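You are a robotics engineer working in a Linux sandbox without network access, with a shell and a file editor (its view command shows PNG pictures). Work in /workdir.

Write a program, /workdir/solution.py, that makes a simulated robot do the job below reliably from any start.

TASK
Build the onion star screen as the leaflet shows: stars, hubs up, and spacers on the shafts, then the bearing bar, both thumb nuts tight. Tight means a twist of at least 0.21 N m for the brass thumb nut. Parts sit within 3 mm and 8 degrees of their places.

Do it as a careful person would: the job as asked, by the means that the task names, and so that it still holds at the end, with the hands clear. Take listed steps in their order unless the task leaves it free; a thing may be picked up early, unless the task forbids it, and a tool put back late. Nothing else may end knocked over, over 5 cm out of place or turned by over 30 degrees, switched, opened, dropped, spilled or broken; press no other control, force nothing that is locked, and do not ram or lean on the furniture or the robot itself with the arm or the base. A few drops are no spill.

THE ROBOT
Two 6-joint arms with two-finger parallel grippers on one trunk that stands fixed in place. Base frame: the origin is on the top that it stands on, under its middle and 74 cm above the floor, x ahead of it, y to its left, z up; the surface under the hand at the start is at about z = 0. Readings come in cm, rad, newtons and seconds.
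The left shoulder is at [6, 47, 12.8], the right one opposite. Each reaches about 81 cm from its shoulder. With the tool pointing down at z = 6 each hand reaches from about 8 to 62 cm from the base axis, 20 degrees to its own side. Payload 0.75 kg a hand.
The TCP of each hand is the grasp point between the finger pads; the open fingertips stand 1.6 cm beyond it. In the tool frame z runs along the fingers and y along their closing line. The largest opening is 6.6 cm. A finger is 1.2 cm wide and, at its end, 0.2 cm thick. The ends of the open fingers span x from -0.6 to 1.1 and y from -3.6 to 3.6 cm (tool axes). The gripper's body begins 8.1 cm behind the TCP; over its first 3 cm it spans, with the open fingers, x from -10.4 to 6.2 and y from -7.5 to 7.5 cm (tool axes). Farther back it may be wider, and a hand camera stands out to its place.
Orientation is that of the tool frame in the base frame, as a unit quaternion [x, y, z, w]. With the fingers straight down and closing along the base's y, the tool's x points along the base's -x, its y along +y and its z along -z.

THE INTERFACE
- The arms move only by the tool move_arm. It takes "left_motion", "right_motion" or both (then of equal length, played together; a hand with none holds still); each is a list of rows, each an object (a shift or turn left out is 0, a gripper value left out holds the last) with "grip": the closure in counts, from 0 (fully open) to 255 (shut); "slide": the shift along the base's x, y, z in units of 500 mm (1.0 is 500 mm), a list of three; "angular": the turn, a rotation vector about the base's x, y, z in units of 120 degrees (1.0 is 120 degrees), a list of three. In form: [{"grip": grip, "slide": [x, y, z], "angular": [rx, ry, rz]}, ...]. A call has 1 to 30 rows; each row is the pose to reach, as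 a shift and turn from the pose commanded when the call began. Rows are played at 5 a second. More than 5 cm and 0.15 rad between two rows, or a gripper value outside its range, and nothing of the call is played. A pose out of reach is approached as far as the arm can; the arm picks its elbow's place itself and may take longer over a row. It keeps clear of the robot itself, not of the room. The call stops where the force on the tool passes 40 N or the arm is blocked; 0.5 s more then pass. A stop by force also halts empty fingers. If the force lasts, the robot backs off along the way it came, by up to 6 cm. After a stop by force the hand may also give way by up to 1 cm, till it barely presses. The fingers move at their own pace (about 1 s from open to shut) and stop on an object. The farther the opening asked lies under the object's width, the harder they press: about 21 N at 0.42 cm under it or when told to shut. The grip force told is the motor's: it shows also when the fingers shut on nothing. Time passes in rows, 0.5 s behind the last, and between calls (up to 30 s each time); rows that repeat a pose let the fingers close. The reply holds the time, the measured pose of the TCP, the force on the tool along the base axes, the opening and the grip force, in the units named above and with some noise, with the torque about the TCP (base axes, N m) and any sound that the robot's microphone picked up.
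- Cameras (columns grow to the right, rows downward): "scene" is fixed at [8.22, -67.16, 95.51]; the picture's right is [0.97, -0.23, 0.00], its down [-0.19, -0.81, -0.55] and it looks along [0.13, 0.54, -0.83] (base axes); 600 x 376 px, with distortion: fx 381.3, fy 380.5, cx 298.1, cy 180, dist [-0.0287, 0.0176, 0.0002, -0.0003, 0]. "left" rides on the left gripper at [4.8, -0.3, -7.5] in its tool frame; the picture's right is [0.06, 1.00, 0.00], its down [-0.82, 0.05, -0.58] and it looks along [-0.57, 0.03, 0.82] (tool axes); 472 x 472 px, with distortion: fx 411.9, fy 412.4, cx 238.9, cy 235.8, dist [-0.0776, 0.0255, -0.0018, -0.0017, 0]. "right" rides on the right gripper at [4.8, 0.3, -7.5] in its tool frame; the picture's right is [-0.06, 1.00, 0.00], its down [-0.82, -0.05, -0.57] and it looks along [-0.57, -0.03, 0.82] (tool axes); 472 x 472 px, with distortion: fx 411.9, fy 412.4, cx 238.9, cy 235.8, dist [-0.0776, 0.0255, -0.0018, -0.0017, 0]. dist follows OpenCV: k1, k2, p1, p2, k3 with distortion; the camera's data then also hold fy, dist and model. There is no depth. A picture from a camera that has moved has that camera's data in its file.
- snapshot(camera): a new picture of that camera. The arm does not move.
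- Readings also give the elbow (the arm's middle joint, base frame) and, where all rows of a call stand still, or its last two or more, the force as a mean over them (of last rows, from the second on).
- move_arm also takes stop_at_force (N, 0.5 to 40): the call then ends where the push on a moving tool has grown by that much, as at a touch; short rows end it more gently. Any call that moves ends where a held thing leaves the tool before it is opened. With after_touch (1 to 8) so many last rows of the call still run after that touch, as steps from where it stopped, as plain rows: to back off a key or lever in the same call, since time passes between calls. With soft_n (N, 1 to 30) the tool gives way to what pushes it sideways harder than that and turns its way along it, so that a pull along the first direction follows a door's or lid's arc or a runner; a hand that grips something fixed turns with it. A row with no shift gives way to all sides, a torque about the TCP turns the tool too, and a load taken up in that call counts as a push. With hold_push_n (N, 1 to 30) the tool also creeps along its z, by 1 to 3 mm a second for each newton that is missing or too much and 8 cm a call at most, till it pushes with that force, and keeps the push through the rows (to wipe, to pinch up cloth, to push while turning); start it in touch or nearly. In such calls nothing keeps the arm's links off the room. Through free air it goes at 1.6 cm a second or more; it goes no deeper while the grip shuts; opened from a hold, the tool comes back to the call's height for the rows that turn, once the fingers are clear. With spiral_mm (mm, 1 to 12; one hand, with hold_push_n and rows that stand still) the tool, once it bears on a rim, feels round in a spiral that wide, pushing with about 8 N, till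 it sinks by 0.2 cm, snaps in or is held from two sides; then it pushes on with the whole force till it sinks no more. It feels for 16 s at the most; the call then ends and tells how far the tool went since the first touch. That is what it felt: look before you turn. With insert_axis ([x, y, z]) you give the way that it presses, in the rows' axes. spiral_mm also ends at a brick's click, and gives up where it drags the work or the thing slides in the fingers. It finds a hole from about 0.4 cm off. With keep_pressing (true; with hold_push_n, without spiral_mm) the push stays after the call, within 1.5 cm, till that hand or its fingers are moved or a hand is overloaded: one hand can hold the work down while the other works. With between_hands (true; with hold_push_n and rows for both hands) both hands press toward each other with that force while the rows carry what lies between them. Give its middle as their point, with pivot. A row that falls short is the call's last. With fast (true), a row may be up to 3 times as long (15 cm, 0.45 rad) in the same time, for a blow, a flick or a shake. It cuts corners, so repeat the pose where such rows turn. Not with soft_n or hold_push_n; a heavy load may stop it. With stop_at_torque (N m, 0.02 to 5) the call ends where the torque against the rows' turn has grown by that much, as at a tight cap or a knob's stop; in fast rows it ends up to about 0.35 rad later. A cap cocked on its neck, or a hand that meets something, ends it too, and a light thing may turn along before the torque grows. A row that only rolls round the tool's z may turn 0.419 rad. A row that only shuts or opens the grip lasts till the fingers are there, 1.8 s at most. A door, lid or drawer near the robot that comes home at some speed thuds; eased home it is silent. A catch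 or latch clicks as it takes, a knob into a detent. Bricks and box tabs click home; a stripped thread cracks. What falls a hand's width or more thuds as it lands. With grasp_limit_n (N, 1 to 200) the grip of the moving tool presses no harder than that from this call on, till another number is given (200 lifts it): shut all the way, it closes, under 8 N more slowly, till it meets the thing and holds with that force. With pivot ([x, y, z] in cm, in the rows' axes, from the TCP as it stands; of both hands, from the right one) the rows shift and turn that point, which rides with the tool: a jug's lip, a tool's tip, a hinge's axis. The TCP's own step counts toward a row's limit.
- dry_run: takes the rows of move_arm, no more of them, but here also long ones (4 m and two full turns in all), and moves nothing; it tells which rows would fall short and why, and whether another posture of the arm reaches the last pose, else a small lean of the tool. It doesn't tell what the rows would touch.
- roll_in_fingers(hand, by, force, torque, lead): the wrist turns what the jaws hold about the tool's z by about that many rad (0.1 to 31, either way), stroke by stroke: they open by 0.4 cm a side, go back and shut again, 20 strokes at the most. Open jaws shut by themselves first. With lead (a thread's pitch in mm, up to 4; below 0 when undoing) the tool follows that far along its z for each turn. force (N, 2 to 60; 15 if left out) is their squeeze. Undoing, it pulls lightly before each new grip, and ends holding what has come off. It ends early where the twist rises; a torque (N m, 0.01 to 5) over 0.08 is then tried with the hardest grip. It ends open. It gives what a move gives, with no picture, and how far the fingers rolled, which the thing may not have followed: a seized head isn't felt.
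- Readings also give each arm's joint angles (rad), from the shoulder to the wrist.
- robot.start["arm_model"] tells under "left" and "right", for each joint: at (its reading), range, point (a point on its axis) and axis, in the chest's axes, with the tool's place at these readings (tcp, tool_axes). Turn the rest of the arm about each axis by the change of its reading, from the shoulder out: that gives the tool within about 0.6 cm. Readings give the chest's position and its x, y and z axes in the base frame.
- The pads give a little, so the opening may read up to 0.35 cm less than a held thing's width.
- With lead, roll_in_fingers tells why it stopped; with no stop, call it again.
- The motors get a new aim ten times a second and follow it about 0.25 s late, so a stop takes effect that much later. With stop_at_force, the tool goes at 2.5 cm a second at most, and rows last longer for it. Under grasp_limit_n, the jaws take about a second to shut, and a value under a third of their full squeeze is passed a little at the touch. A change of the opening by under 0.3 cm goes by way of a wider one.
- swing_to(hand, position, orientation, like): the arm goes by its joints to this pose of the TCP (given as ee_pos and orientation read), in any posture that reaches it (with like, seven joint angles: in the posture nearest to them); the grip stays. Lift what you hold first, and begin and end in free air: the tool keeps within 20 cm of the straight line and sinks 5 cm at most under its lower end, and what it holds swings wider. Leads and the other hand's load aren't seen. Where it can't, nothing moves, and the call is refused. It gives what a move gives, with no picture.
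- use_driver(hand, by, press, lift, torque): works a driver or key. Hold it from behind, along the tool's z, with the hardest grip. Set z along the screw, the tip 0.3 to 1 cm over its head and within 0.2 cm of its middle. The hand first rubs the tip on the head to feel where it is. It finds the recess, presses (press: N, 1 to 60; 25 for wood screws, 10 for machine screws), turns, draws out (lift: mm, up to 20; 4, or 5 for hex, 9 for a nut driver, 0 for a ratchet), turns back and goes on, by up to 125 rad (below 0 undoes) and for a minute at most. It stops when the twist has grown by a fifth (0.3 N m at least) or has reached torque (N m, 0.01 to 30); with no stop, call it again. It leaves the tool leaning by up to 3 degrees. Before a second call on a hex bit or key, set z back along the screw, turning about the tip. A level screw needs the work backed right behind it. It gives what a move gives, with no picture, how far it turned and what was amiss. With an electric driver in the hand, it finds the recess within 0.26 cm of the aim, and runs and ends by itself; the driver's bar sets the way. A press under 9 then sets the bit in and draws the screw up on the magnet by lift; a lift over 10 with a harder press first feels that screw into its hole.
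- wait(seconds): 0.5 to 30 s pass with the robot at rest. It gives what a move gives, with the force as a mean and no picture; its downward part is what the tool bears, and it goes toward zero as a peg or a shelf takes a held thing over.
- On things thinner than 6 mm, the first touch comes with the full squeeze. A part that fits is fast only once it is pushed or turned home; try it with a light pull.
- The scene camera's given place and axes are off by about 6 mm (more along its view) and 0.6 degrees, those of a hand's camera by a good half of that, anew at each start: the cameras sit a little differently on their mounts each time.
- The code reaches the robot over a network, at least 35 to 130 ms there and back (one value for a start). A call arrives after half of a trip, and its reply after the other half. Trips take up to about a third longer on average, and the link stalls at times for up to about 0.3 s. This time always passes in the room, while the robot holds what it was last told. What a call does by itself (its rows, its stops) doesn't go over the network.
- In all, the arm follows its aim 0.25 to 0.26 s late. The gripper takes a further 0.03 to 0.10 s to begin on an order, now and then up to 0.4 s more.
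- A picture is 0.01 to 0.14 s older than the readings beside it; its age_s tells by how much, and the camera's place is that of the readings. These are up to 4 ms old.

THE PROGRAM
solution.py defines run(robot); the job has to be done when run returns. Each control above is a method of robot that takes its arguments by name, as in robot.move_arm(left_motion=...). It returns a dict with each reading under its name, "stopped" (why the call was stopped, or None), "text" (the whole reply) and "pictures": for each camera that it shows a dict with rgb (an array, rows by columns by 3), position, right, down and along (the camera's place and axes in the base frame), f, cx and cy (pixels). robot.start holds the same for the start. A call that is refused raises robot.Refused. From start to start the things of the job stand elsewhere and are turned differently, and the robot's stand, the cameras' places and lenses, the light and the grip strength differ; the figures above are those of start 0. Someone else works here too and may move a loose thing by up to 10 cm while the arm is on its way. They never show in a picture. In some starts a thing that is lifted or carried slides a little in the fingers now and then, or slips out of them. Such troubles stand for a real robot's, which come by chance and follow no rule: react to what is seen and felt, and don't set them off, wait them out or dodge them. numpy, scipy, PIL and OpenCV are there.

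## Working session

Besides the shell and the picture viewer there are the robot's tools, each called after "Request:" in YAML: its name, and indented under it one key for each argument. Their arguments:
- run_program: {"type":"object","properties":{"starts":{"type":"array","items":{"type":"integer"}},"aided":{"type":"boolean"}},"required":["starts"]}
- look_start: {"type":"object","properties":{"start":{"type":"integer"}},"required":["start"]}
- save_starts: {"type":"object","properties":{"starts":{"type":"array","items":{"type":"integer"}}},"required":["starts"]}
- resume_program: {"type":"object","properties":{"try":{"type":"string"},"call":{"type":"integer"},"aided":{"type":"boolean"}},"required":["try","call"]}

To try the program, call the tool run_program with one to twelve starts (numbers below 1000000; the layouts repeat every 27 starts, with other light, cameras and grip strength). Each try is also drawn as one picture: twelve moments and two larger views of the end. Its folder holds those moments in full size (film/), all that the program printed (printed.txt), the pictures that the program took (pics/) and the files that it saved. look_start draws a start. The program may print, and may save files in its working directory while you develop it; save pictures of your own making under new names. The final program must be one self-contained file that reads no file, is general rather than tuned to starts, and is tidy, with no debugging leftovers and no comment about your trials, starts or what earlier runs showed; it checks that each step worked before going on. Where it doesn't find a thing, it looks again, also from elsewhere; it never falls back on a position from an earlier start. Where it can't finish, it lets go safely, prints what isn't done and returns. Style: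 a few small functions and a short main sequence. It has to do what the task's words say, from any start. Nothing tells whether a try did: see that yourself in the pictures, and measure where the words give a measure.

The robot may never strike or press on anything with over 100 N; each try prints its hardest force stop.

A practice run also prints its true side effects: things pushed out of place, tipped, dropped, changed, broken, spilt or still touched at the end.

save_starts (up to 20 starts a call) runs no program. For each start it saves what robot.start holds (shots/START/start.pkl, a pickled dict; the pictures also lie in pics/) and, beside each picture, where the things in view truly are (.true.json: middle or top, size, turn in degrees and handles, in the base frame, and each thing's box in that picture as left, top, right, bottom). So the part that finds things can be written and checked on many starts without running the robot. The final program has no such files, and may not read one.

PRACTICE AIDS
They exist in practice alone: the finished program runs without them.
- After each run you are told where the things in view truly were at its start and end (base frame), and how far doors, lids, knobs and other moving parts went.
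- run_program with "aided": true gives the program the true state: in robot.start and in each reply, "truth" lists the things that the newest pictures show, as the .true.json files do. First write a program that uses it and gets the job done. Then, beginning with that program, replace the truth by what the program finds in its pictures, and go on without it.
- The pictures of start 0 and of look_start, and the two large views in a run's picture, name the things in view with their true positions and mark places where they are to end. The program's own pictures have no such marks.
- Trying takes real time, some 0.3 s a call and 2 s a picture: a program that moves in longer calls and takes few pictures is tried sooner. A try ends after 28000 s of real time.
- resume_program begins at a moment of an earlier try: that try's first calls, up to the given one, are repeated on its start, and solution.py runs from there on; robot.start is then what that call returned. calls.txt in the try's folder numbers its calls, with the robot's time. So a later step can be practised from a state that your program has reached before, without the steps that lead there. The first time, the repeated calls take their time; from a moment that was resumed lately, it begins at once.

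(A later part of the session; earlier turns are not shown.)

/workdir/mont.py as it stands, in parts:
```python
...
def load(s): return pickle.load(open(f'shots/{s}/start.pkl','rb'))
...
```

View /workdir/view/lay.png

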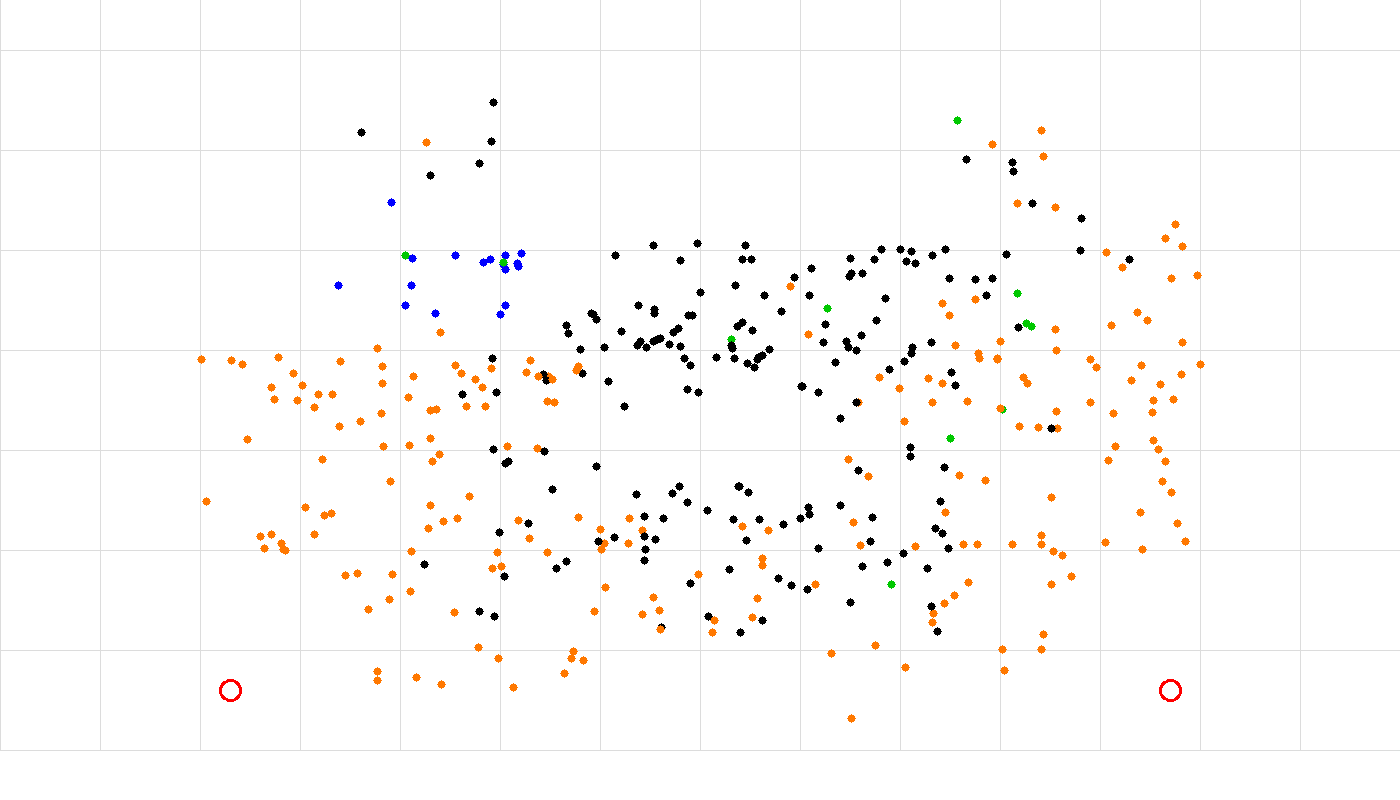

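```bash
cd /workdir; cat > base.py <<'E'
import pickle, time
import numpy as np, cv2
from scipy.spatial.transform import Rotation as Rot

DOWN = Rot.from_quat([0, 1, 0, 0])
def ori(yaw=0., pitch=0.):
    # yaw about base z; pitch >0 swings the fingers forward (away from camera side)
    return Rot.from_euler('z', yaw, degrees=True) * Rot.from_euler('y', -pitch, degrees=True) * DOWN
LOG=[]
class Arm:
    def __init__(s, robot, side):
        s.robot, s.side = robot, side
        s.take(robot.start)
        s.cp, s.cr = s.p.copy(), s.r
        s.grip = 0
    def take(s, r):
        s.last = r
        s.p = np.array(r[s.side+'_ee_pos']); s.r = Rot.from_quat(r[s.side+'_orientation'])
        s.f = np.array(r[s.side+'_contact_force']); s.w = r[s.side+'_width']; s.q=np.array(r[s.side+'_joint angles'])
    def go(s, p=None, r=None, grip=None, step=4., astep=0.14, hold=0, **kw):
        p = s.cp if p is None else np.array(p, float); r = s.cr if r is None else r
        while True:
            d = p - s.cp; a = (r*s.cr.inv()).as_rotvec()
            n = max(1, int(np.ceil(max(np.linalg.norm(d)/step, np.linalg.norm(a)/astep))))
            m = min(n, 30-hold)
            rows = [dict(slide=list(d*k/n/50), angular=list(a*k/n/np.radians(120))) for k in list(range(1, m+1))+[m]*hold]
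            if grip is not None:
                for x in rows: x['grip'] = grip
            res = s.robot.move_arm(**{s.side+'_motion': rows}, **kw)
            s.cp = s.cp + d*m/n; s.cr = Rot.from_rotvec(a*m/n)*s.cr
            s.take(res)
            if res['stopped'] or m == n: return res
    def snap(s, tag=''):
        r = s.robot.snapshot(camera=s.side)
        LOG.append(dict(tag=tag, side=s.side, res=r, last={k:v for k,v in s.last.items() if k!='pictures'}, cp=s.cp.copy(), cr=s.cr.as_quat()))
        return r
E
cat base.py > solution.py; cat >> solution.py <<'E'
def run(robot):
    L, R = Arm(robot,'left'), Arm(robot,'right')
    print([x for x in dir(robot) if not x.startswith('__')])
    r = L.go([25,40,30]); print(r['text'], r.keys(), r['pictures'].keys())
    for p,pitch in [([32,0,28],25),([42,10,24],25),([42,0,24],25),([42,-10,24],25),([42,-18,24],25),([42,-16,17],20),([42,-4,17],20),([42,8,17],20)]:
        r=R.go(p, ori(0,pitch)); print(r['stopped'],R.p,R.cp,R.f); x=R.snap()
    print(x['text'],x.keys())
    R.go([26,-8,24],ori(0,-20)); R.snap()
    R.go([22,-8,18],ori(0,10)); R.snap()
    R.go([27,-28.5,20],ori(0,0))
    R.go([27,-28.5,6],ori(0,0)); R.snap()
    R.go([27,-28.5,5],ori(0,25)); R.snap()
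    R.go([47.2,-29.2,6],ori(0,0)); R.snap()
    R.go([47.2,-29.2,3],ori(0,0)); R.snap()
    R.go([47.2,-29.2,12],ori(0,0))
    R.go([25,-42,6],ori(0,0)); R.snap()
    R.go(grip=255,hold=5); R.snap()
    L.go([45,22,12],ori(0,0)); L.snap()
    robot.snapshot(camera='scene')
    pickle.dump(LOG,open('log.pkl','wb'))
E
```

```text
(no output)
```

Request:
run_program:
  starts: [0]
  aided: true

```text
start 0: the program ran to its end; ended at 32 s after 38 calls; force stops 0; side effects: none; picture: runs/003_start0/film.png
truly, at the start (base frame, cm): cleaning star middle [13.8, 24.6, 1.1], turned 81.0 degrees; hex spacer middle [38.9, -20.4, 1.1], turned 113.0 degrees; cleaning star middle [9.7, -13.1, 1.1], turned 162.0 degrees; hex spacer middle [23.1, -5.9, 1.1], turned 88.0 degrees; cleaning star middle [30.4, 19.3, 1.1], turned -176.0 degrees; hex spacer middle [42.6, -12.5, 1.1], turned -20.0 degrees; cleaning star middle [47.2, -47.1, 1.1], turned -90.0 degrees; hex spacer middle [48.2, -11.1, 1.1], turned -115.0 degrees; cleaning star middle [14.0, 4.1, 1.1], turned 159.0 degrees; hex spacer middle [57.5, 27.0, 1.1], turned -88.0 degrees; cleaning star middle [35.0, -45.3, 1.1], turned -33.0 degrees; hex spacer middle [47.2, -29.2, 1.1], turned 58.0 degrees; cleaning star middle [27.0, -28.5, 1.1], turned 58.0 degrees; hex spacer middle [39.3, -1.6, 1.1], turned -29.0 degrees; cleaning star middle [32.9, 34.0, 1.1], turned 151.0 degrees; bearing bar middle [48.8, 21.7, 1.8], turned -90.0 degrees
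truly, at the end (base frame, cm): cleaning star middle [13.8, 24.6, 1.1], turned 81.0 degrees; hex spacer middle [38.9, -20.4, 1.1], turned 113.0 degrees; cleaning star middle [9.7, -13.1, 1.1], turned 162.0 degrees; hex spacer middle [23.1, -5.9, 1.1], turned 88.0 degrees; cleaning star middle [30.4, 19.3, 1.1], turned -176.0 degrees; hex spacer middle [42.6, -12.5, 1.1], turned -20.0 degrees; cleaning star middle [47.2, -47.1, 1.1], turned -90.0 degrees; hex spacer middle [48.2, -11.1, 1.1], turned -115.0 degrees; cleaning star middle [14.0, 4.1, 1.1], turned 159.0 degrees; hex spacer middle [57.5, 27.0, 1.1], turned -88.0 degrees; cleaning star middle [35.0, -45.3, 1.1], turned -33.0 degrees; hex spacer middle [47.2, -29.2, 1.1], turned 58.0 degrees; cleaning star middle [27.0, -28.5, 1.1], turned 58.0 degrees; hex spacer middle [39.3, -1.6, 1.1], turned -29.0 degrees; cleaning star middle [32.9, 34.0, 1.1], turned 151.0 degrees; bearing bar middle [48.8, 21.7, 1.8], turned -90.0 degrees
['Refused', '_answer', '_n', 'start']
time: 2.0
left_ee_pos: [25.22, 40.07, 30.29]
left_orientation: [0.002, 1.0, -0.001, -0.002]
left_contact_force: [4.0, -1.6, 3.7]
left_moment: [-0.1, -0.23, 0.04]
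left_width: 6.59
left_grasp_force: 0.1
left_joint angles: [0.342, -0.475, 0.0, 1.773, 0.003, 1.847, 0.339]
left_elbow: [-1.9, 49.79, 42.19]
right_ee_pos: [27.89, -7.65, 28.15]
right_orientation: [-0.002, 1.0, -0.008, -0.003]
right_contact_force: [-0.6, -2.3, -1.9]
right_moment: [0.13, 0.01, -0.01]
right_width: 6.59
right_grasp_force: 0.1
right_joint angles: [1.065, 0.394, 0.0, 0.84, -0.002, 1.923, 1.059]
right_elbow: [14.3, -32.11, 38.18]
left joints allow a turn about the tool's z of: [3.316, -2.618]
chest position: [0.0, 0.01, 12.81]
chest axes: [[1.0, 0.0, 0.0], [0.0, 1.0, 0.0], [0.0, 0.0, 1.0]] dict_keys(['stopped', 'text', 'time', 'left_ee_pos', 'left_orientation', 'left_contact_force', 'left_moment', 'left_width', 'left_grasp_force', 'left_joint angles', 'left_elbow', 'right_ee_pos', 'right_orientation', 'right_contact_force', 'right_moment', 'right_width', 'right_grasp_force', 'right_joint angles', 'right_elbow', "left joints allow a turn about the tool's z of", 'chest position', 'chest axes', 'truth', 'pictures']) dict_keys([])
None [31.73 -0.09 28.06] [32.  0. 28.] [ -3.9 -12.1  -5.9]
None [32.19  0.61 27.85] [42. 10. 24.] [-2.  -5.6 -1.1]
None [32.53 -9.1  27.27] [42.  0. 24.] [ 4.2 10.7  5.1]
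None [ 32.53 -19.35  27.75] [ 42. -10.  24.] [4.7 7.1 3.7]
None [ 32.5  -27.31  27.86] [ 42. -18.  24.] [4.2 4.5 4.7]
None [ 32.47 -25.57  21.52] [ 42. -16.  17.] [0.1 0.1 3.4]
None [ 32.02 -13.89  20.56] [42. -4. 17.] [-3.  -6.4 -3.4]
None [32.19 -1.85 20.3 ] [42.  8. 17.] [ -4.8 -11.4  -4.2]
taken dict_keys(['stopped', 'text', 'taken', 'truth', 'pictures'])
```

```bash
cd /workdir; ls runs/003_start0 runs/003_start0/*/; cat runs/003_start0/calls.txt | head -8; cat > mg.py <<'E'
import sys,cv2,numpy as np
# usage: mg.py out cols scale rot files...
out,cols,sc,rot=sys.argv[1],int(sys.argv[2]),float(sys.argv[3]),int(sys.argv[4])
ims=[]
for f in sys.argv[5:]:
    im=cv2.imread(f)
    if rot: im=im[::-1,::-1].copy()
    im=cv2.resize(im,None,fx=sc,fy=sc,interpolation=cv2.INTER_CUBIC if sc>1 else cv2.INTER_AREA)
    cv2.putText(im,f.split('/')[-1][:-4],(3,14),0,0.5,(0,255,255),1)
    ims.append(im)
h=max(i.shape[0] for i in ims);w=max(i.shape[1] for i in ims)
ims=[cv2.copyMakeBorder(i,0,h-i.shape[0],0,w-i.shape[1],cv2.BORDER_CONSTANT) for i in ims]
while len(ims)%cols: ims.append(np.zeros_like(ims[0]))
cv2.imwrite(out,np.vstack([np.hstack(ims[i:i+cols]) for i in range(0,len(ims),cols)]))
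E
python3 mg.py view/a.png 4 1 1 $(ls runs/003_start0/pics/*right.png | head -9 | tail -8)
```

```text
runs/003_start0:
calls.txt
film
film.png
log.pkl
pics
printed.txt
solution.py

runs/003_start0/film/:
00_0s.png
01_6s.png
02_6s.png
03_12s.png
04_17s.png
05_17s.png
06_23s.png
07_23s.png
08_29s.png
09_32s.png
10_32s.png
11_32s.png

runs/003_start0/pics/:
000_left.json
000_left.png
000_right.json
000_right.png
000_scene.json
000_scene.png
003_right.json
003_right.png
005_right.json
005_right.png
008_right.json
008_right.png
010_right.json
010_right.png
012_right.json
012_right.png
014_right.json
014_right.png
016_right.json
016_right.png
019_right.json
019_right.png
021_right.json
021_right.png
023_right.json
023_right.png
027_right.json
027_right.png
029_right.json
029_right.png
031_right.json
031_right.png
034_right.json
034_right.png
037_right.json
037_right.png
040_right.json
040_right.png
042_left.json
042_left.png
043_scene.json
043_scene.png
1 2.0 s move_arm
2 3.5 s move_arm
3 3.6 s snapshot
4 4.5 s move_arm
5 4.6 s snapshot
6 6.0 s move_arm
7 6.1 s snapshot
8 7.3 s move_arm
```

View /workdir/view/a.png

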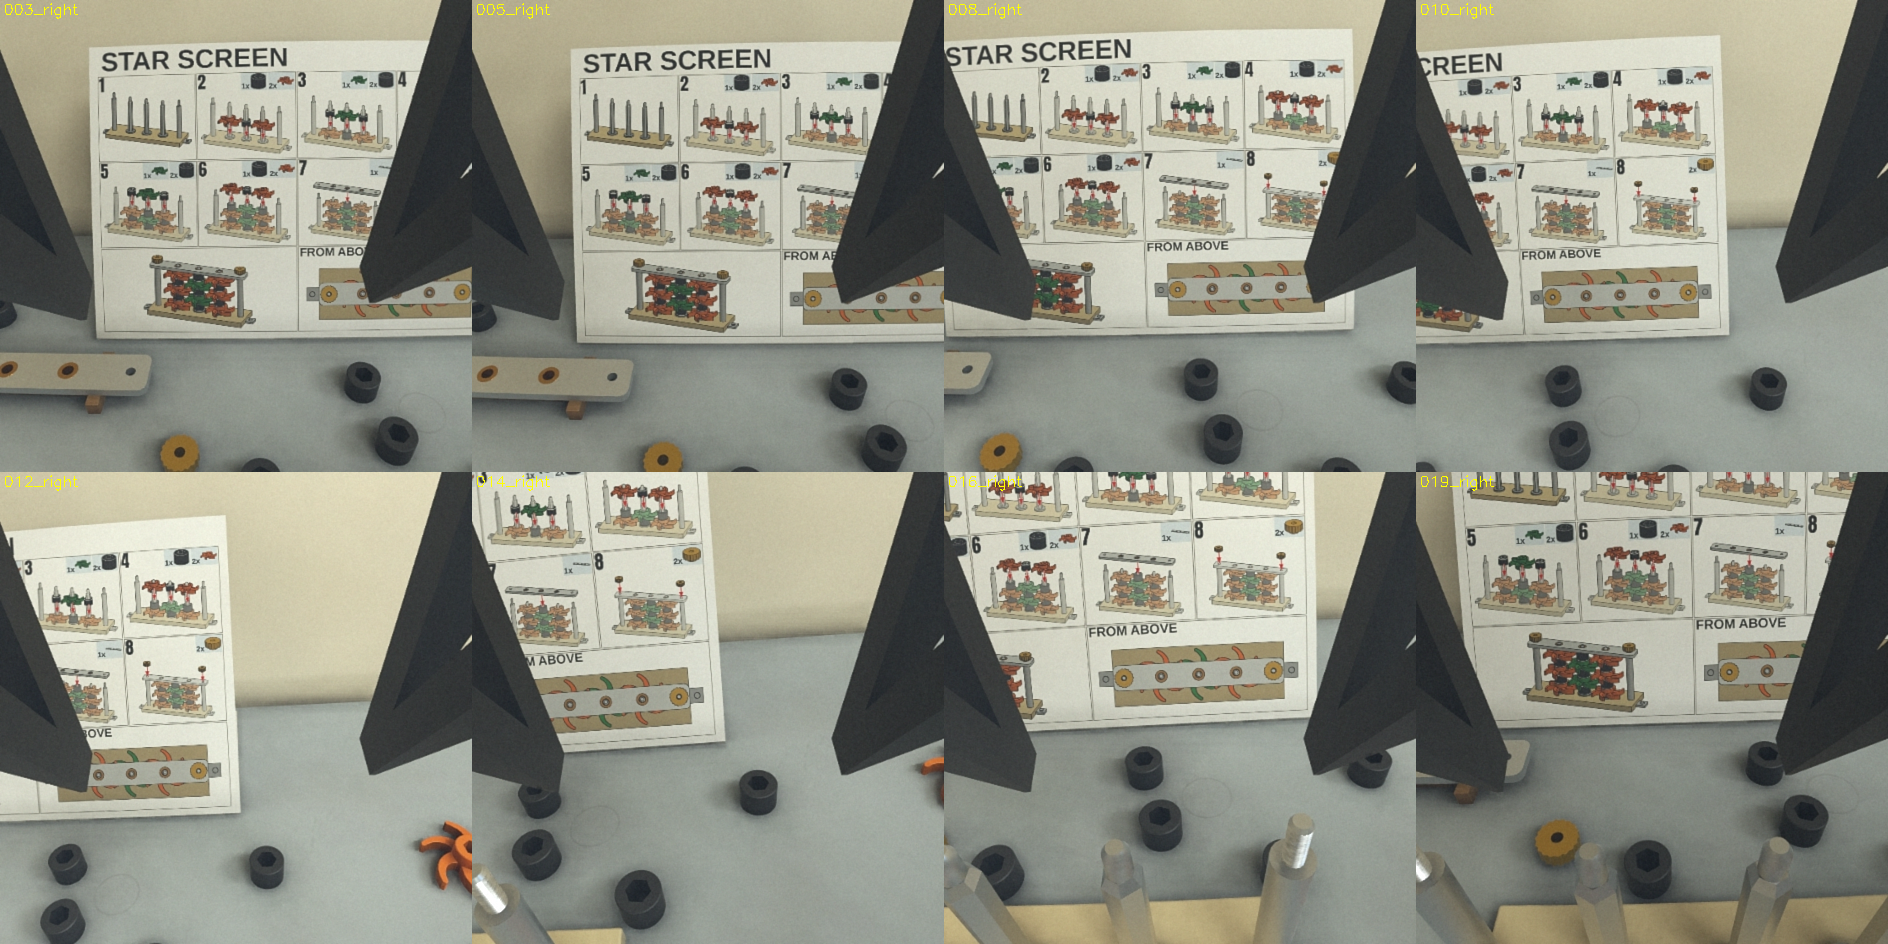

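```bash
cd /workdir; python3 mg.py view/a.png 4 1 1 $(ls runs/003_start0/pics/*right.png | tail -8 | grep -v 037) runs/003_start0/pics/042_left.png; python3 -c "
import pickle
L=pickle.load(open('runs/003_start0/log.pkl','rb'))
for i in [6,9,16]:
    print(L[i]['last'][L[i]['side']+'_ee_pos'])
    for t in L[i]['res']['truth']: print(t)
"
python3 -c "
import cv2
a=cv2.imread('/workdir/runs/003_start0/pics/019_right.png')[::-1,::-1]
b=cv2.imread('/workdir/runs/003_start0/pics/016_right.png')[::-1,::-1]
import numpy as np
cv2.imwrite('/workdir/view/b.png',cv2.resize(np.vstack([a[40:260,40:430],b[150:250,40:430],b[330:,20:410],a[350:,20:410]]),None,fx=3,fy=3,interpolation=cv2.INTER_CUBIC))"
```

```text
[32.02, -13.89, 20.56]
{'name': 'cleaning star', 'centre': [13.8, 24.6, 1.1], 'size': [7.4, 8.3, 2.2], 'yaw': 81.0, 'tilt': 0, 'foot_top_z': [0.0, 2.2]}
{'name': 'hex spacer', 'centre': [38.9, -20.4, 1.1], 'size': [3.0, 3.0, 2.2], 'yaw': 113.0, 'tilt': 0, 'foot_top_z': [0.0, 2.2]}
{'name': 'cleaning star', 'centre': [9.7, -13.1, 1.1], 'size': [7.4, 8.3, 2.2], 'yaw': 162.0, 'tilt': 0, 'foot_top_z': [0.0, 2.2]}
{'name': 'hex spacer', 'centre': [23.1, -5.9, 1.1], 'size': [3.0, 3.0, 2.2], 'yaw': 88.0, 'tilt': 0, 'foot_top_z': [0.0, 2.2]}
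{'name': 'cleaning star', 'centre': [30.4, 19.3, 1.1], 'size': [7.4, 8.3, 2.2], 'yaw': -176.0, 'tilt': 0, 'foot_top_z': [0.0, 2.2]}
{'name': 'hex spacer', 'centre': [42.6, -12.5, 1.1], 'size': [3.0, 3.0, 2.2], 'yaw': -20.0, 'tilt': 0, 'foot_top_z': [0.0, 2.2]}
{'name': 'cleaning star', 'centre': [47.2, -47.1, 1.1], 'size': [7.4, 8.3, 2.2], 'yaw': -90.0, 'tilt': 0, 'foot_top_z': [0.0, 2.2]}
{'name': 'hex spacer', 'centre': [48.2, -11.1, 1.1], 'size': [3.0, 3.0, 2.2], 'yaw': -115.0, 'tilt': 0, 'foot_top_z': [0.0, 2.2]}
{'name': 'cleaning star', 'centre': [14.0, 4.1, 1.1], 'size': [7.4, 8.3, 2.2], 'yaw': 159.0, 'tilt': 0, 'foot_top_z': [0.0, 2.2]}
{'name': 'hex spacer', 'centre': [57.5, 27.0, 1.1], 'size': [3.0, 3.0, 2.2], 'yaw': -88.0, 'tilt': 0, 'foot_top_z': [0.0, 2.2]}
{'name': 'cleaning star', 'centre': [35.0, -45.3, 1.1], 'size': [7.4, 8.3, 2.2], 'yaw': -33.0, 'tilt': 0, 'foot_top_z': [0.0, 2.2]}
{'name': 'hex spacer', 'centre': [47.2, -29.2, 1.1], 'size': [3.0, 3.0, 2.2], 'yaw': 58.0, 'tilt': 0, 'foot_top_z': [0.0, 2.2]}
{'name': 'cleaning star', 'centre': [27.0, -28.5, 1.1], 'size': [7.4, 8.3, 2.2], 'yaw': 58.0, 'tilt': 0, 'foot_top_z': [0.0, 2.2]}
{'name': 'hex spacer', 'centre': [39.3, -1.6, 1.1], 'size': [3.0, 3.0, 2.2], 'yaw': -29.0, 'tilt': 0, 'foot_top_z': [0.0, 2.2]}
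{'name': 'cleaning star', 'centre': [32.9, 34.0, 1.1], 'size': [7.4, 8.3, 2.2], 'yaw': 151.0, 'tilt': 0, 'foot_top_z': [0.0, 2.2]}
{'name': 'bearing bar', 'centre': [48.8, 21.7, 1.8], 'size': [27.0, 4.0, 0.8], 'yaw': -90.0, 'tilt': 0, 'foot_top_z': [1.4, 2.2]}
[12.34, -17.44, 21.85]
{'name': 'cleaning star', 'centre': [13.8, 24.6, 1.1], 'size': [7.4, 8.3, 2.2], 'yaw': 81.0, 'tilt': 0, 'foot_top_z': [0.0, 2.2]}
{'name': 'hex spacer', 'centre': [38.9, -20.4, 1.1], 'size': [3.0, 3.0, 2.2], 'yaw': 113.0, 'tilt': 0, 'foot_top_z': [0.0, 2.2]}
{'name': 'cleaning star', 'centre': [9.7, -13.1, 1.1], 'size': [7.4, 8.3, 2.2], 'yaw': 162.0, 'tilt': 0, 'foot_top_z': [0.0, 2.2]}
{'name': 'hex spacer', 'centre': [23.1, -5.9, 1.1], 'size': [3.0, 3.0, 2.2], 'yaw': 88.0, 'tilt': 0, 'foot_top_z': [0.0, 2.2]}
{'name': 'cleaning star', 'centre': [30.4, 19.3, 1.1], 'size': [7.4, 8.3, 2.2], 'yaw': -176.0, 'tilt': 0, 'foot_top_z': [0.0, 2.2]}
{'name': 'hex spacer', 'centre': [42.6, -12.5, 1.1], 'size': [3.0, 3.0, 2.2], 'yaw': -20.0, 'tilt': 0, 'foot_top_z': [0.0, 2.2]}
{'name': 'cleaning star', 'centre': [47.2, -47.1, 1.1], 'size': [7.4, 8.3, 2.2], 'yaw': -90.0, 'tilt': 0, 'foot_top_z': [0.0, 2.2]}
{'name': 'hex spacer', 'centre': [48.2, -11.1, 1.1], 'size': [3.0, 3.0, 2.2], 'yaw': -115.0, 'tilt': 0, 'foot_top_z': [0.0, 2.2]}
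{'name': 'cleaning star', 'centre': [14.0, 4.1, 1.1], 'size': [7.4, 8.3, 2.2], 'yaw': 159.0, 'tilt': 0, 'foot_top_z': [0.0, 2.2]}
{'name': 'hex spacer', 'centre': [57.5, 27.0, 1.1], 'size': [3.0, 3.0, 2.2], 'yaw': -88.0, 'tilt': 0, 'foot_top_z': [0.0, 2.2]}
{'name': 'cleaning star', 'centre': [35.0, -45.3, 1.1], 'size': [7.4, 8.3, 2.2], 'yaw': -33.0, 'tilt': 0, 'foot_top_z': [0.0, 2.2]}
{'name': 'hex spacer', 'centre': [47.2, -29.2, 1.1], 'size': [3.0, 3.0, 2.2], 'yaw': 58.0, 'tilt': 0, 'foot_top_z': [0.0, 2.2]}
{'name': 'cleaning star', 'centre': [27.0, -28.5, 1.1], 'size': [7.4, 8.3, 2.2], 'yaw': 58.0, 'tilt': 0, 'foot_top_z': [0.0, 2.2]}
{'name': 'hex spacer', 'centre': [39.3, -1.6, 1.1], 'size': [3.0, 3.0, 2.2], 'yaw': -29.0, 'tilt': 0, 'foot_top_z': [0.0, 2.2]}
{'name': 'cleaning star', 'centre': [32.9, 34.0, 1.1], 'size': [7.4, 8.3, 2.2], 'yaw': 151.0, 'tilt': 0, 'foot_top_z': [0.0, 2.2]}
{'name': 'bearing bar', 'centre': [48.8, 21.7, 1.8], 'size': [27.0, 4.0, 0.8], 'yaw': -90.0, 'tilt': 0, 'foot_top_z': [1.4, 2.2]}
[44.42, 22.5, 12.0]
{'name': 'cleaning star', 'centre': [13.8, 24.6, 1.1], 'size': [7.4, 8.3, 2.2], 'yaw': 81.0, 'tilt': 0, 'foot_top_z': [0.0, 2.2]}
{'name': 'hex spacer', 'centre': [38.9, -20.4, 1.1], 'size': [3.0, 3.0, 2.2], 'yaw': 113.0, 'tilt': 0, 'foot_top_z': [0.0, 2.2]}
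{'name': 'cleaning star', 'centre': [9.7, -13.1, 1.1], 'size': [7.4, 8.3, 2.2], 'yaw': 162.0, 'tilt': 0, 'foot_top_z': [0.0, 2.2]}
{'name': 'cleaning star', 'centre': [30.4, 19.3, 1.1], 'size': [7.4, 8.3, 2.2], 'yaw': -176.0, 'tilt': 0, 'foot_top_z': [0.0, 2.2]}
{'name': 'hex spacer', 'centre': [42.6, -12.5, 1.1], 'size': [3.0, 3.0, 2.2], 'yaw': -20.0, 'tilt': 0, 'foot_top_z': [0.0, 2.2]}
{'name': 'cleaning star', 'centre': [47.2, -47.1, 1.1], 'size': [7.4, 8.3, 2.2], 'yaw': -90.0, 'tilt': 0, 'foot_top_z': [0.0, 2.2]}
{'name': 'hex spacer', 'centre': [48.2, -11.1, 1.1], 'size': [3.0, 3.0, 2.2], 'yaw': -115.0, 'tilt': 0, 'foot_top_z': [0.0, 2.2]}
{'name': 'cleaning star', 'centre': [14.0, 4.1, 1.1], 'size': [7.4, 8.3, 2.2], 'yaw': 159.0, 'tilt': 0, 'foot_top_z': [0.0, 2.2]}
{'name': 'hex spacer', 'centre': [57.5, 27.0, 1.1], 'size': [3.0, 3.0, 2.2], 'yaw': -88.0, 'tilt': 0, 'foot_top_z': [0.0, 2.2]}
{'name': 'cleaning star', 'centre': [35.0, -45.3, 1.1], 'size': [7.4, 8.3, 2.2], 'yaw': -33.0, 'tilt': 0, 'foot_top_z': [0.0, 2.2]}
{'name': 'hex spacer', 'centre': [47.2, -29.2, 1.1], 'size': [3.0, 3.0, 2.2], 'yaw': 58.0, 'tilt': 0, 'foot_top_z': [0.0, 2.2]}
{'name': 'cleaning star', 'centre': [27.0, -28.5, 1.1], 'size': [7.4, 8.3, 2.2], 'yaw': 58.0, 'tilt': 0, 'foot_top_z': [0.0, 2.2]}
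{'name': 'hex spacer', 'centre': [39.3, -1.6, 1.1], 'size': [3.0, 3.0, 2.2], 'yaw': -29.0, 'tilt': 0, 'foot_top_z': [0.0, 2.2]}
{'name': 'cleaning star', 'centre': [32.9, 34.0, 1.1], 'size': [7.4, 8.3, 2.2], 'yaw': 151.0, 'tilt': 0, 'foot_top_z': [0.0, 2.2]}
{'name': 'bearing bar', 'centre': [48.8, 21.7, 1.8], 'size': [27.0, 4.0, 0.8], 'yaw': -90.0, 'tilt': 0, 'foot_top_z': [1.4, 2.2]}
{'name': 'brass thumb nut', 'centre': [41.5, 4.6, 0.8], 'size': [3.0, 3.0, 1.6], 'yaw': 112.0, 'tilt': 0, 'foot_top_z': [0.0, 1.6]}
```

View /workdir/view/a.png

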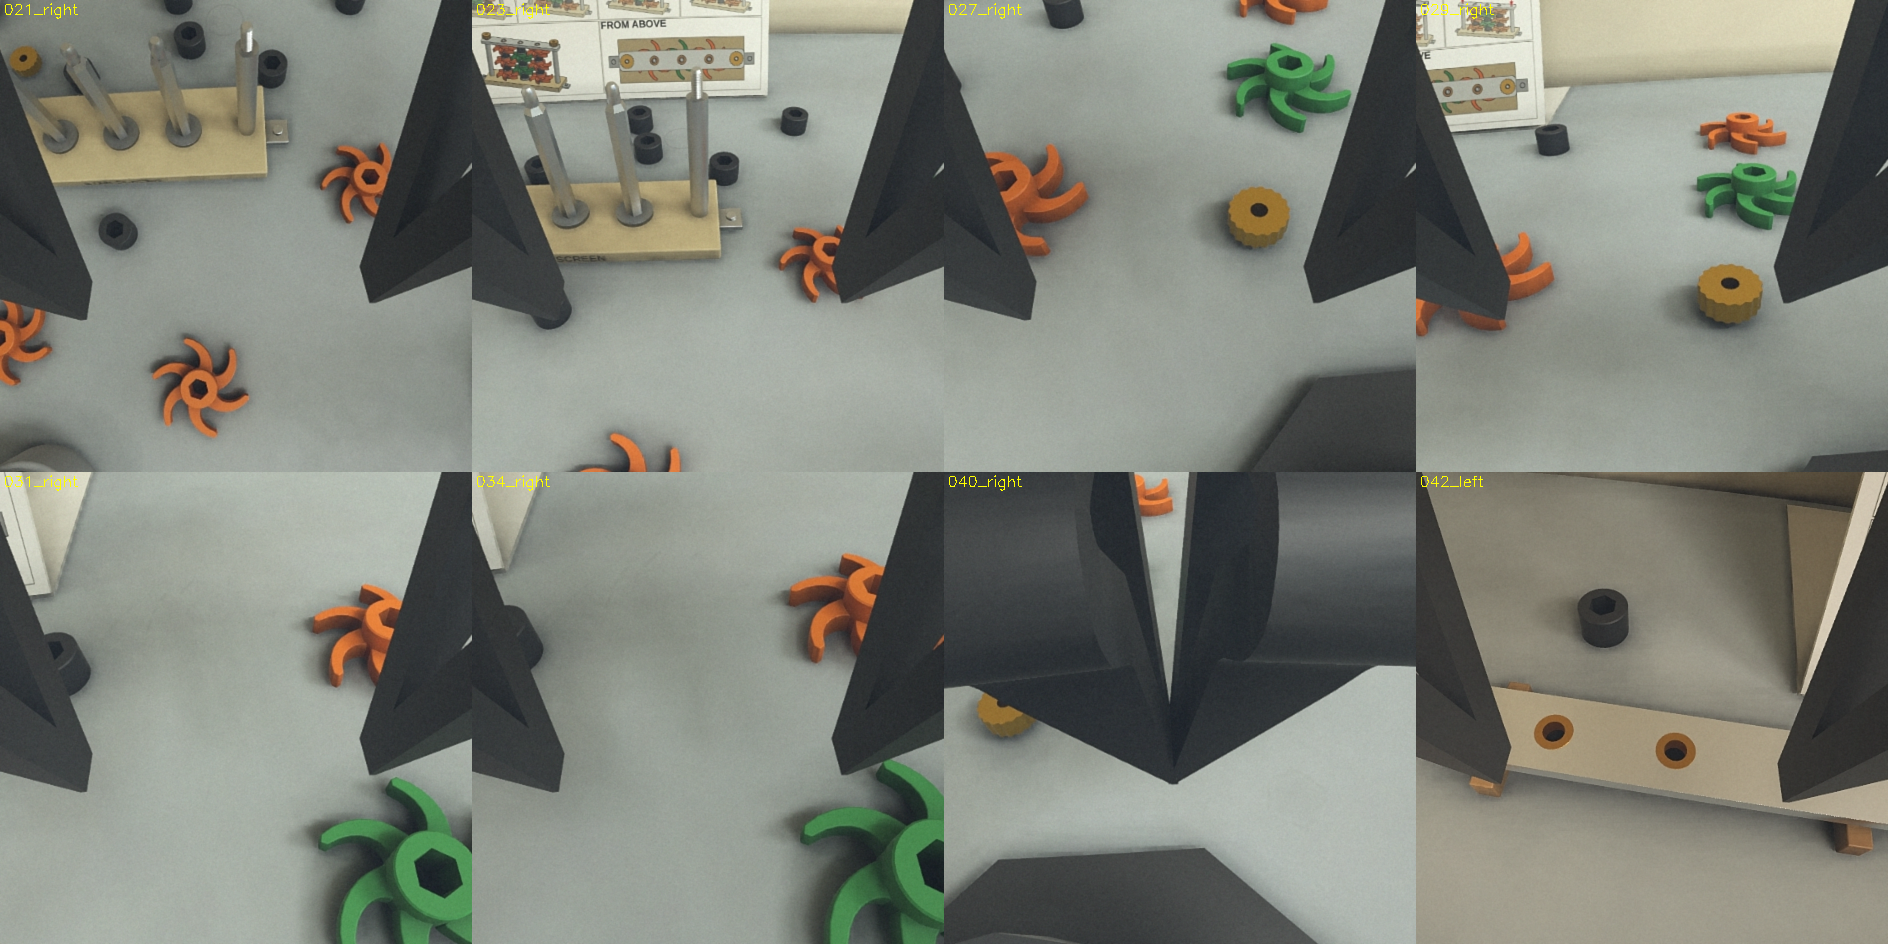

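View /workdir/view/b.png

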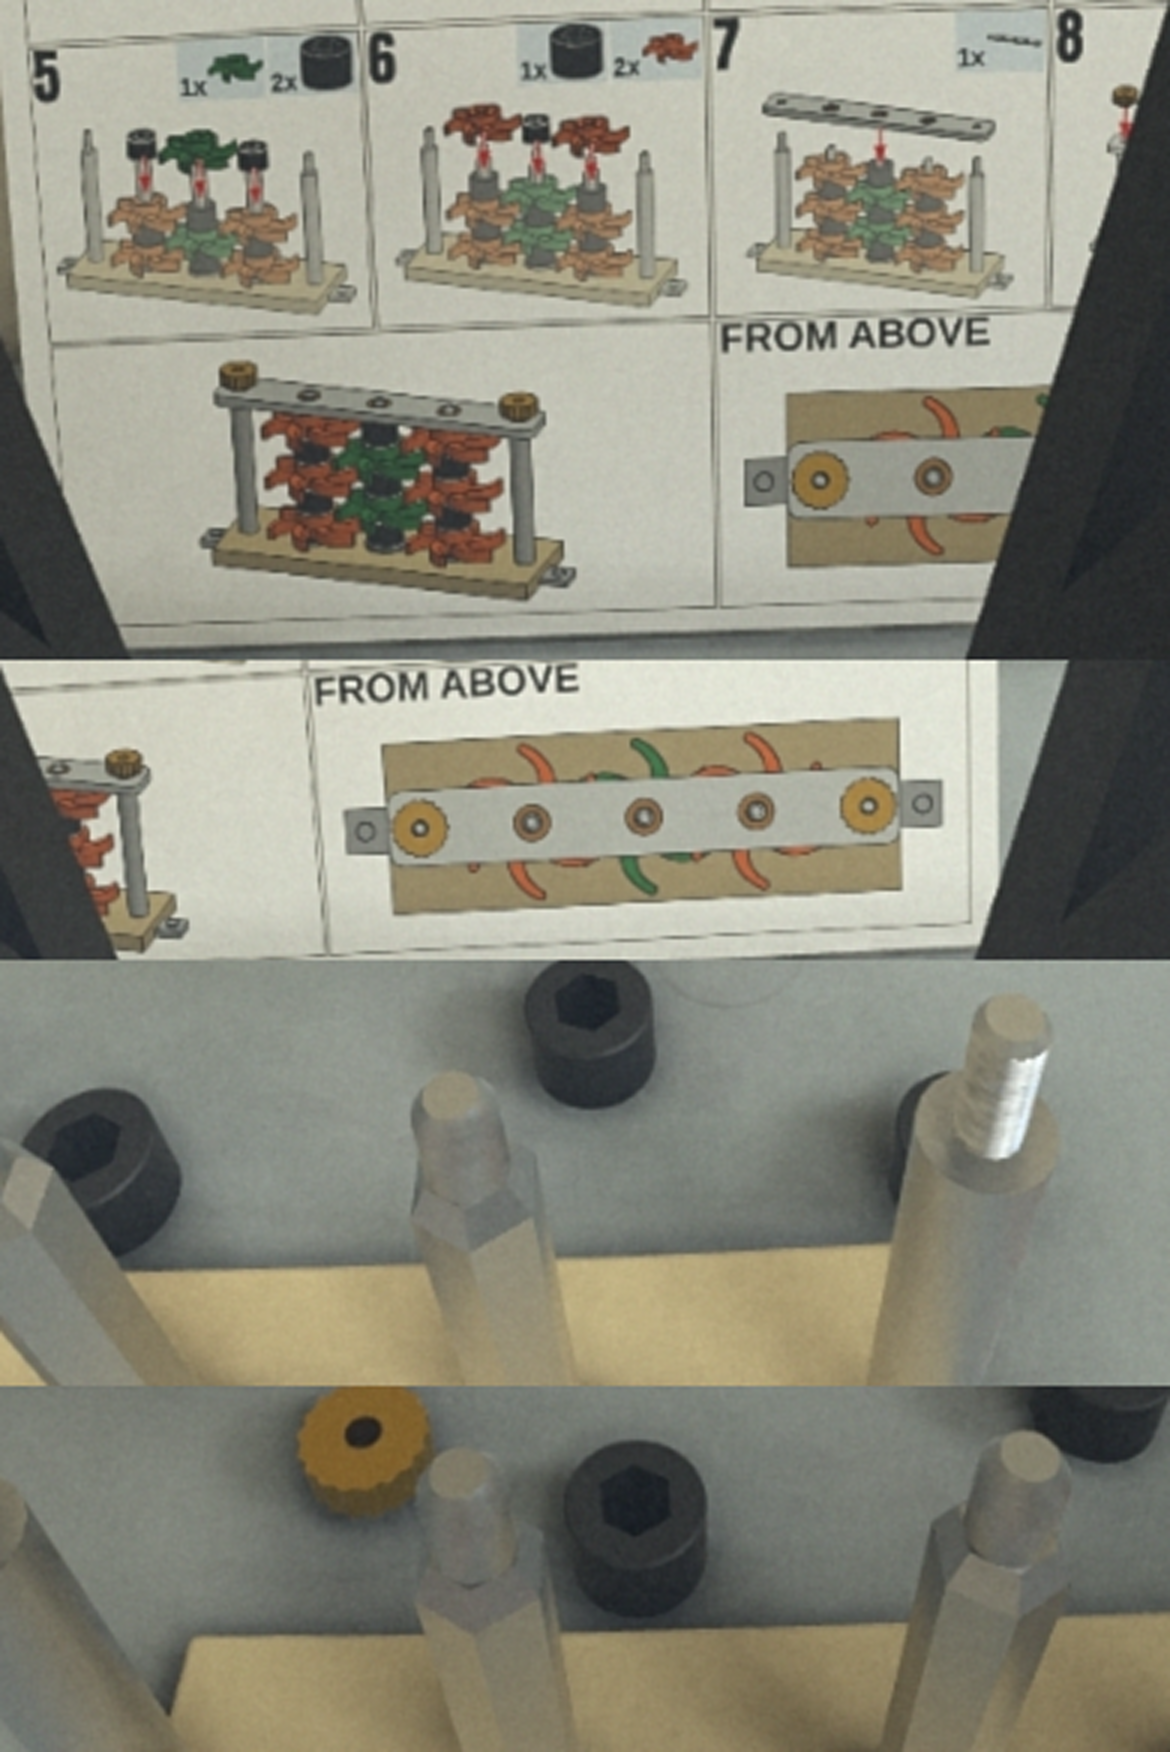

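```bash
cd /workdir
cat > kin.py <<'E'
UPPER, FORE, HAND, CRANK = 30.585, 30.0, 19.97, 0.19596
def rz(a): c,s=np.cos(a),np.sin(a); return np.array([[c,-s,0],[s,c,0],[0,0,1.]])
def ry(a): c,s=np.cos(a),np.sin(a); return np.array([[c,0,s],[0,1.,0],[-s,0,c]])
def rx(a): c,s=np.cos(a),np.sin(a); return np.array([[1.,0,0],[0,c,-s],[0,s,c]])
SH={'left':np.array([6,47,12.8]),'right':np.array([6,-47,12.8])}
def fk(q, sh):
    a=rz(q[0]); e=sh+UPPER*(a@ry(q[1]+CRANK))[:,2]; b=a@ry(q[1]+q[2]); w=e+FORE*b[:,2]
    R=b@rz(q[3])@ry(q[4])@rz(q[5]); return w+HAND*R[:,2], R
def ik(p,R,sh):
    w=p-HAND*R[:,2]-sh; d=np.linalg.norm(w)
    c=(d*d-UPPER**2-FORE**2)/(2*UPPER*FORE)
    bend=np.arccos(np.clip(c,-1,1)); q0=np.arctan2(w[1],w[0])
    up=np.arctan2(np.hypot(w[0],w[1]),w[2])-np.arctan2(FORE*np.sin(bend),UPPER+FORE*np.cos(bend))
    q1=up-CRANK; q2=bend+CRANK
    M=(rz(q0)@ry(q1+q2)).T@R
    return np.array([q0,q1,q2,np.arctan2(M[1,2],M[0,2]),np.arccos(np.clip(M[2,2],-1,1)),np.arctan2(M[2,1],-M[2,0])]), d
def qread(r,side):
    q=np.array(r[side+'_joint angles'])[[0,1,3,4,5,6]]
    return q*([-1,1,1,-1,1,-1] if side=='left' else 1)
def camR(c): 
    u,_,v=np.linalg.svd(np.array([c['right'],c['down'],c['along']]).T); return u@v
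def ray(c,uv):
    K=np.array([[c['f'],0,c['cx']],[0,c['fy'],c['cy']],[0,0,1]])
    n=cv2.undistortPoints(np.array(uv,float).reshape(-1,1,2),K,np.array(c['dist'],float)).reshape(-1,2)
    return np.c_[n,np.ones(len(n))]
def onplane(c,uv,z):
    d=ray(c,uv)@camR(c).T; o=np.array(c['position']); return o+d*((z-o[2])/d[:,2])[:,None]
E
cat base.py kin.py > lib0.py; python3 -c "
from lib0 import *
np.set_printoptions(precision=3,suppress=True,linewidth=160)
L=pickle.load(open('runs/003_start0/log.pkl','rb'))
for l in L[::2]:
    r=l['last'];s=l['side'];q=qread(r,s);p,R=fk(q,SH[s])
    q2,d=ik(np.array(r[s+'_ee_pos']),Rot.from_quat(r[s+'_orientation']).as_matrix(),SH[s])
    print(p-r[s+'_ee_pos'],q2-q,d)
s=pickle.load(open('shots/0/start.pkl','rb'))
c=s['pictures']['right']
print(onplane(c,[(253,115),(182,114),(325,114),(87,58),(420,58),(88,166)],2.0), onplane(c,[(302,188),(185,221),(202,269)],2.2))
c=s['pictures']['left']
print(onplane(c,[(22,98),(89,105),(177,62),(173,159)],2.0), onplane(c,[(309,107),(324,332)],2.2))
"
```

```text
[ 0.017 -0.012 -0.003] [ 0.001  0.001 -0.002 -0.002  0.001 -0.001] 60.16066873106566
[ 0.014  0.022 -0.016] [ 0.001 -0.002  0.002 -0.002 -0.001  0.002] 53.26728165406819
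[-0.014  0.037 -0.047] [ 0.001 -0.002  0.001 -0.003 -0.001  0.002] 42.582379797965345
[-0.    -0.022 -0.031] [ 0.001  0.    -0.002 -0.     0.001  0.001] 46.544559790626316
[-0.024 -0.039 -0.01 ] [-0.     0.001 -0.001 -0.    -0.001 -0.   ] 48.473152497754754
[0.014 0.004 0.032] [-0.001  0.001  0.001  0.001 -0.     0.   ] 22.702727621769814
[-0.021  0.021  0.023] [ 0.    -0.     0.001 -0.001 -0.003  0.001] 36.3163961868245
[0.015 0.006 0.02 ] [-0.004 -0.001  0.001  0.001 -0.001 -0.002] 20.514778288373275
[ 0.018  0.025 -0.02 ] [-0.001 -0.001  0.001  0.001 -0.002 -0.002] 49.671588025453694
[[ 34.319  -7.157   2.   ]
 [ 33.925 -13.072   2.   ]
 [ 34.505  -1.155   2.   ]
 [ 29.014 -19.974   2.   ]
 [ 30.311   6.074   2.   ]
 [ 38.179 -22.263   2.   ]] [[ 41.281  -2.911   2.2  ]
 [ 44.36  -14.143   2.2  ]
 [ 50.416 -13.132   2.2  ]]
[[32.701 -6.44   2.   ]
 [33.116 -0.558  2.   ]
 [29.16   7.325  2.   ]
 [37.972  6.714  2.   ]] [[32.301 18.871  2.2  ]
 [60.896 25.197  2.2  ]]
```

```bash
cd /workdir; cat lib0.py > solution.py; cat >> solution.py <<'E'
FR=[]
def rec(A,tag):
    FR.append(dict(tag=tag,side=A.side,cp=A.cp.copy(),cr=A.cr.as_matrix(),last={k:v for k,v in A.last.items() if k not in('pictures','truth','text')}))
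def view(A,target,dist,az,pitch):
    r=ori(az,pitch);R=r.as_matrix()
    along=R@np.array([-0.45,0,0.89]); cam=np.array(target)-along*dist
    p=cam-R@np.array([4.8,0,-7.5])
    return p,r
def run(robot):
    rng=np.random.default_rng(0)
    L, R = Arm(robot,'left'), Arm(robot,'right')
    t=time.time()
    print(robot.dry_run(left_motion=[dict(slide=[1,0,0])]))
    L.go([25,40,30]);R.go([25,-40,30])
    for A,sg in((R,1),(L,-1)):
        n=0
        A.go([25,-15*sg,24])
        while n<22:
            p,r=view(A,[32+rng.uniform(-2,2),-5.8+rng.uniform(-6,6),6],rng.uniform(22,36),rng.uniform(-25,75)*sg,rng.uniform(-20,35))
            q,d=ik(p,r.as_matrix(),SH[A.side])
            if p[2]<20.5 or d>59 or q[4]>2.1 or abs(q[3])>1.2 or p[0]<15: continue
            x=A.go(p,r,hold=3); rec(A,'view'); A.snap('view'); n+=1
            if x['stopped']: print(x['stopped'])
        p0=np.array([27,-6,21.]) if sg>0 else np.array([26,0,21.]); r=ori(20*sg,5)
        for k in range(3):
            for s in(1,-1):
                d=np.zeros(3);d[k]=2*s
                A.go(p0+d,r);A.go(p0,hold=3);rec(A,'hyst');A.snap('hyst')
        for k in range(60):
            sc=[0.1,0.3,1][k//20]
            A.go(p0+rng.normal(0,sc,3).clip(-1.5,1.5),Rot.from_rotvec(rng.normal(0,sc*0.05,3))*r);rec(A,'rnd')
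            if k%5==0:
                A.go(hold=4);rec(A,'still')
        A.go([25,-40*sg,30],ori())
    print(time.time()-t)
    pickle.dump((LOG,FR),open('log.pkl','wb'))
E
```

```text
(no output)
```

Request:
run_program:
  starts: [0]

```text
start 0: the program ran to its end; ended at 283 s after 275 calls; force stops 0; side effects: none; picture: runs/004_start0/film.png
truly, at the start (base frame, cm): cleaning star middle [13.8, 24.6, 1.1], turned 81.0 degrees; hex spacer middle [38.9, -20.4, 1.1], turned 113.0 degrees; cleaning star middle [9.7, -13.1, 1.1], turned 162.0 degrees; hex spacer middle [23.1, -5.9, 1.1], turned 88.0 degrees; cleaning star middle [30.4, 19.3, 1.1], turned -176.0 degrees; hex spacer middle [42.6, -12.5, 1.1], turned -20.0 degrees; cleaning star middle [47.2, -47.1, 1.1], turned -90.0 degrees; hex spacer middle [48.2, -11.1, 1.1], turned -115.0 degrees; cleaning star middle [14.0, 4.1, 1.1], turned 159.0 degrees; hex spacer middle [57.5, 27.0, 1.1], turned -88.0 degrees; cleaning star middle [35.0, -45.3, 1.1], turned -33.0 degrees; hex spacer middle [47.2, -29.2, 1.1], turned 58.0 degrees; cleaning star middle [27.0, -28.5, 1.1], turned 58.0 degrees; hex spacer middle [39.3, -1.6, 1.1], turned -29.0 degrees; cleaning star middle [32.9, 34.0, 1.1], turned 151.0 degrees; bearing bar middle [48.8, 21.7, 1.8], turned -90.0 degrees
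truly, at the end (base frame, cm): cleaning star middle [13.8, 24.6, 1.1], turned 81.0 degrees; cleaning star middle [9.7, -13.1, 1.1], turned 162.0 degrees; hex spacer middle [23.1, -5.9, 1.1], turned 88.0 degrees; cleaning star middle [30.4, 19.3, 1.1], turned -176.0 degrees; hex spacer middle [42.6, -12.5, 1.1], turned -20.0 degrees; cleaning star middle [47.2, -47.1, 1.1], turned -90.0 degrees; hex spacer middle [48.2, -11.1, 1.1], turned -115.0 degrees; cleaning star middle [14.0, 4.1, 1.1], turned 159.0 degrees; hex spacer middle [57.5, 27.0, 1.1], turned -88.0 degrees; cleaning star middle [35.0, -45.3, 1.1], turned -33.0 degrees; hex spacer middle [47.2, -29.2, 1.1], turned 58.0 degrees; cleaning star middle [27.0, -28.5, 1.1], turned 58.0 degrees; hex spacer middle [39.3, -1.6, 1.1], turned -29.0 degrees; cleaning star middle [32.9, 34.0, 1.1], turned 151.0 degrees; bearing bar middle [48.8, 21.7, 1.8], turned -90.0 degrees; brass thumb nut middle [41.5, 4.6, 0.8], turned 112.0 degrees
{'stopped': None, 'text': 'left hand would fall short: row 1 (row 1: joint 5 at its end (1 is at the shoulder); short by 38.7 cm and 0.0 rad; no clear posture reaches the last pose from here)', 'left hand would fall short': 'row 1 (row 1: joint 5 at its end (1 is at the shoulder); short by 38.7 cm and 0.0 rad; no clear posture reaches the last pose from here)', 'pictures': {}}
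139.1821002960205
```

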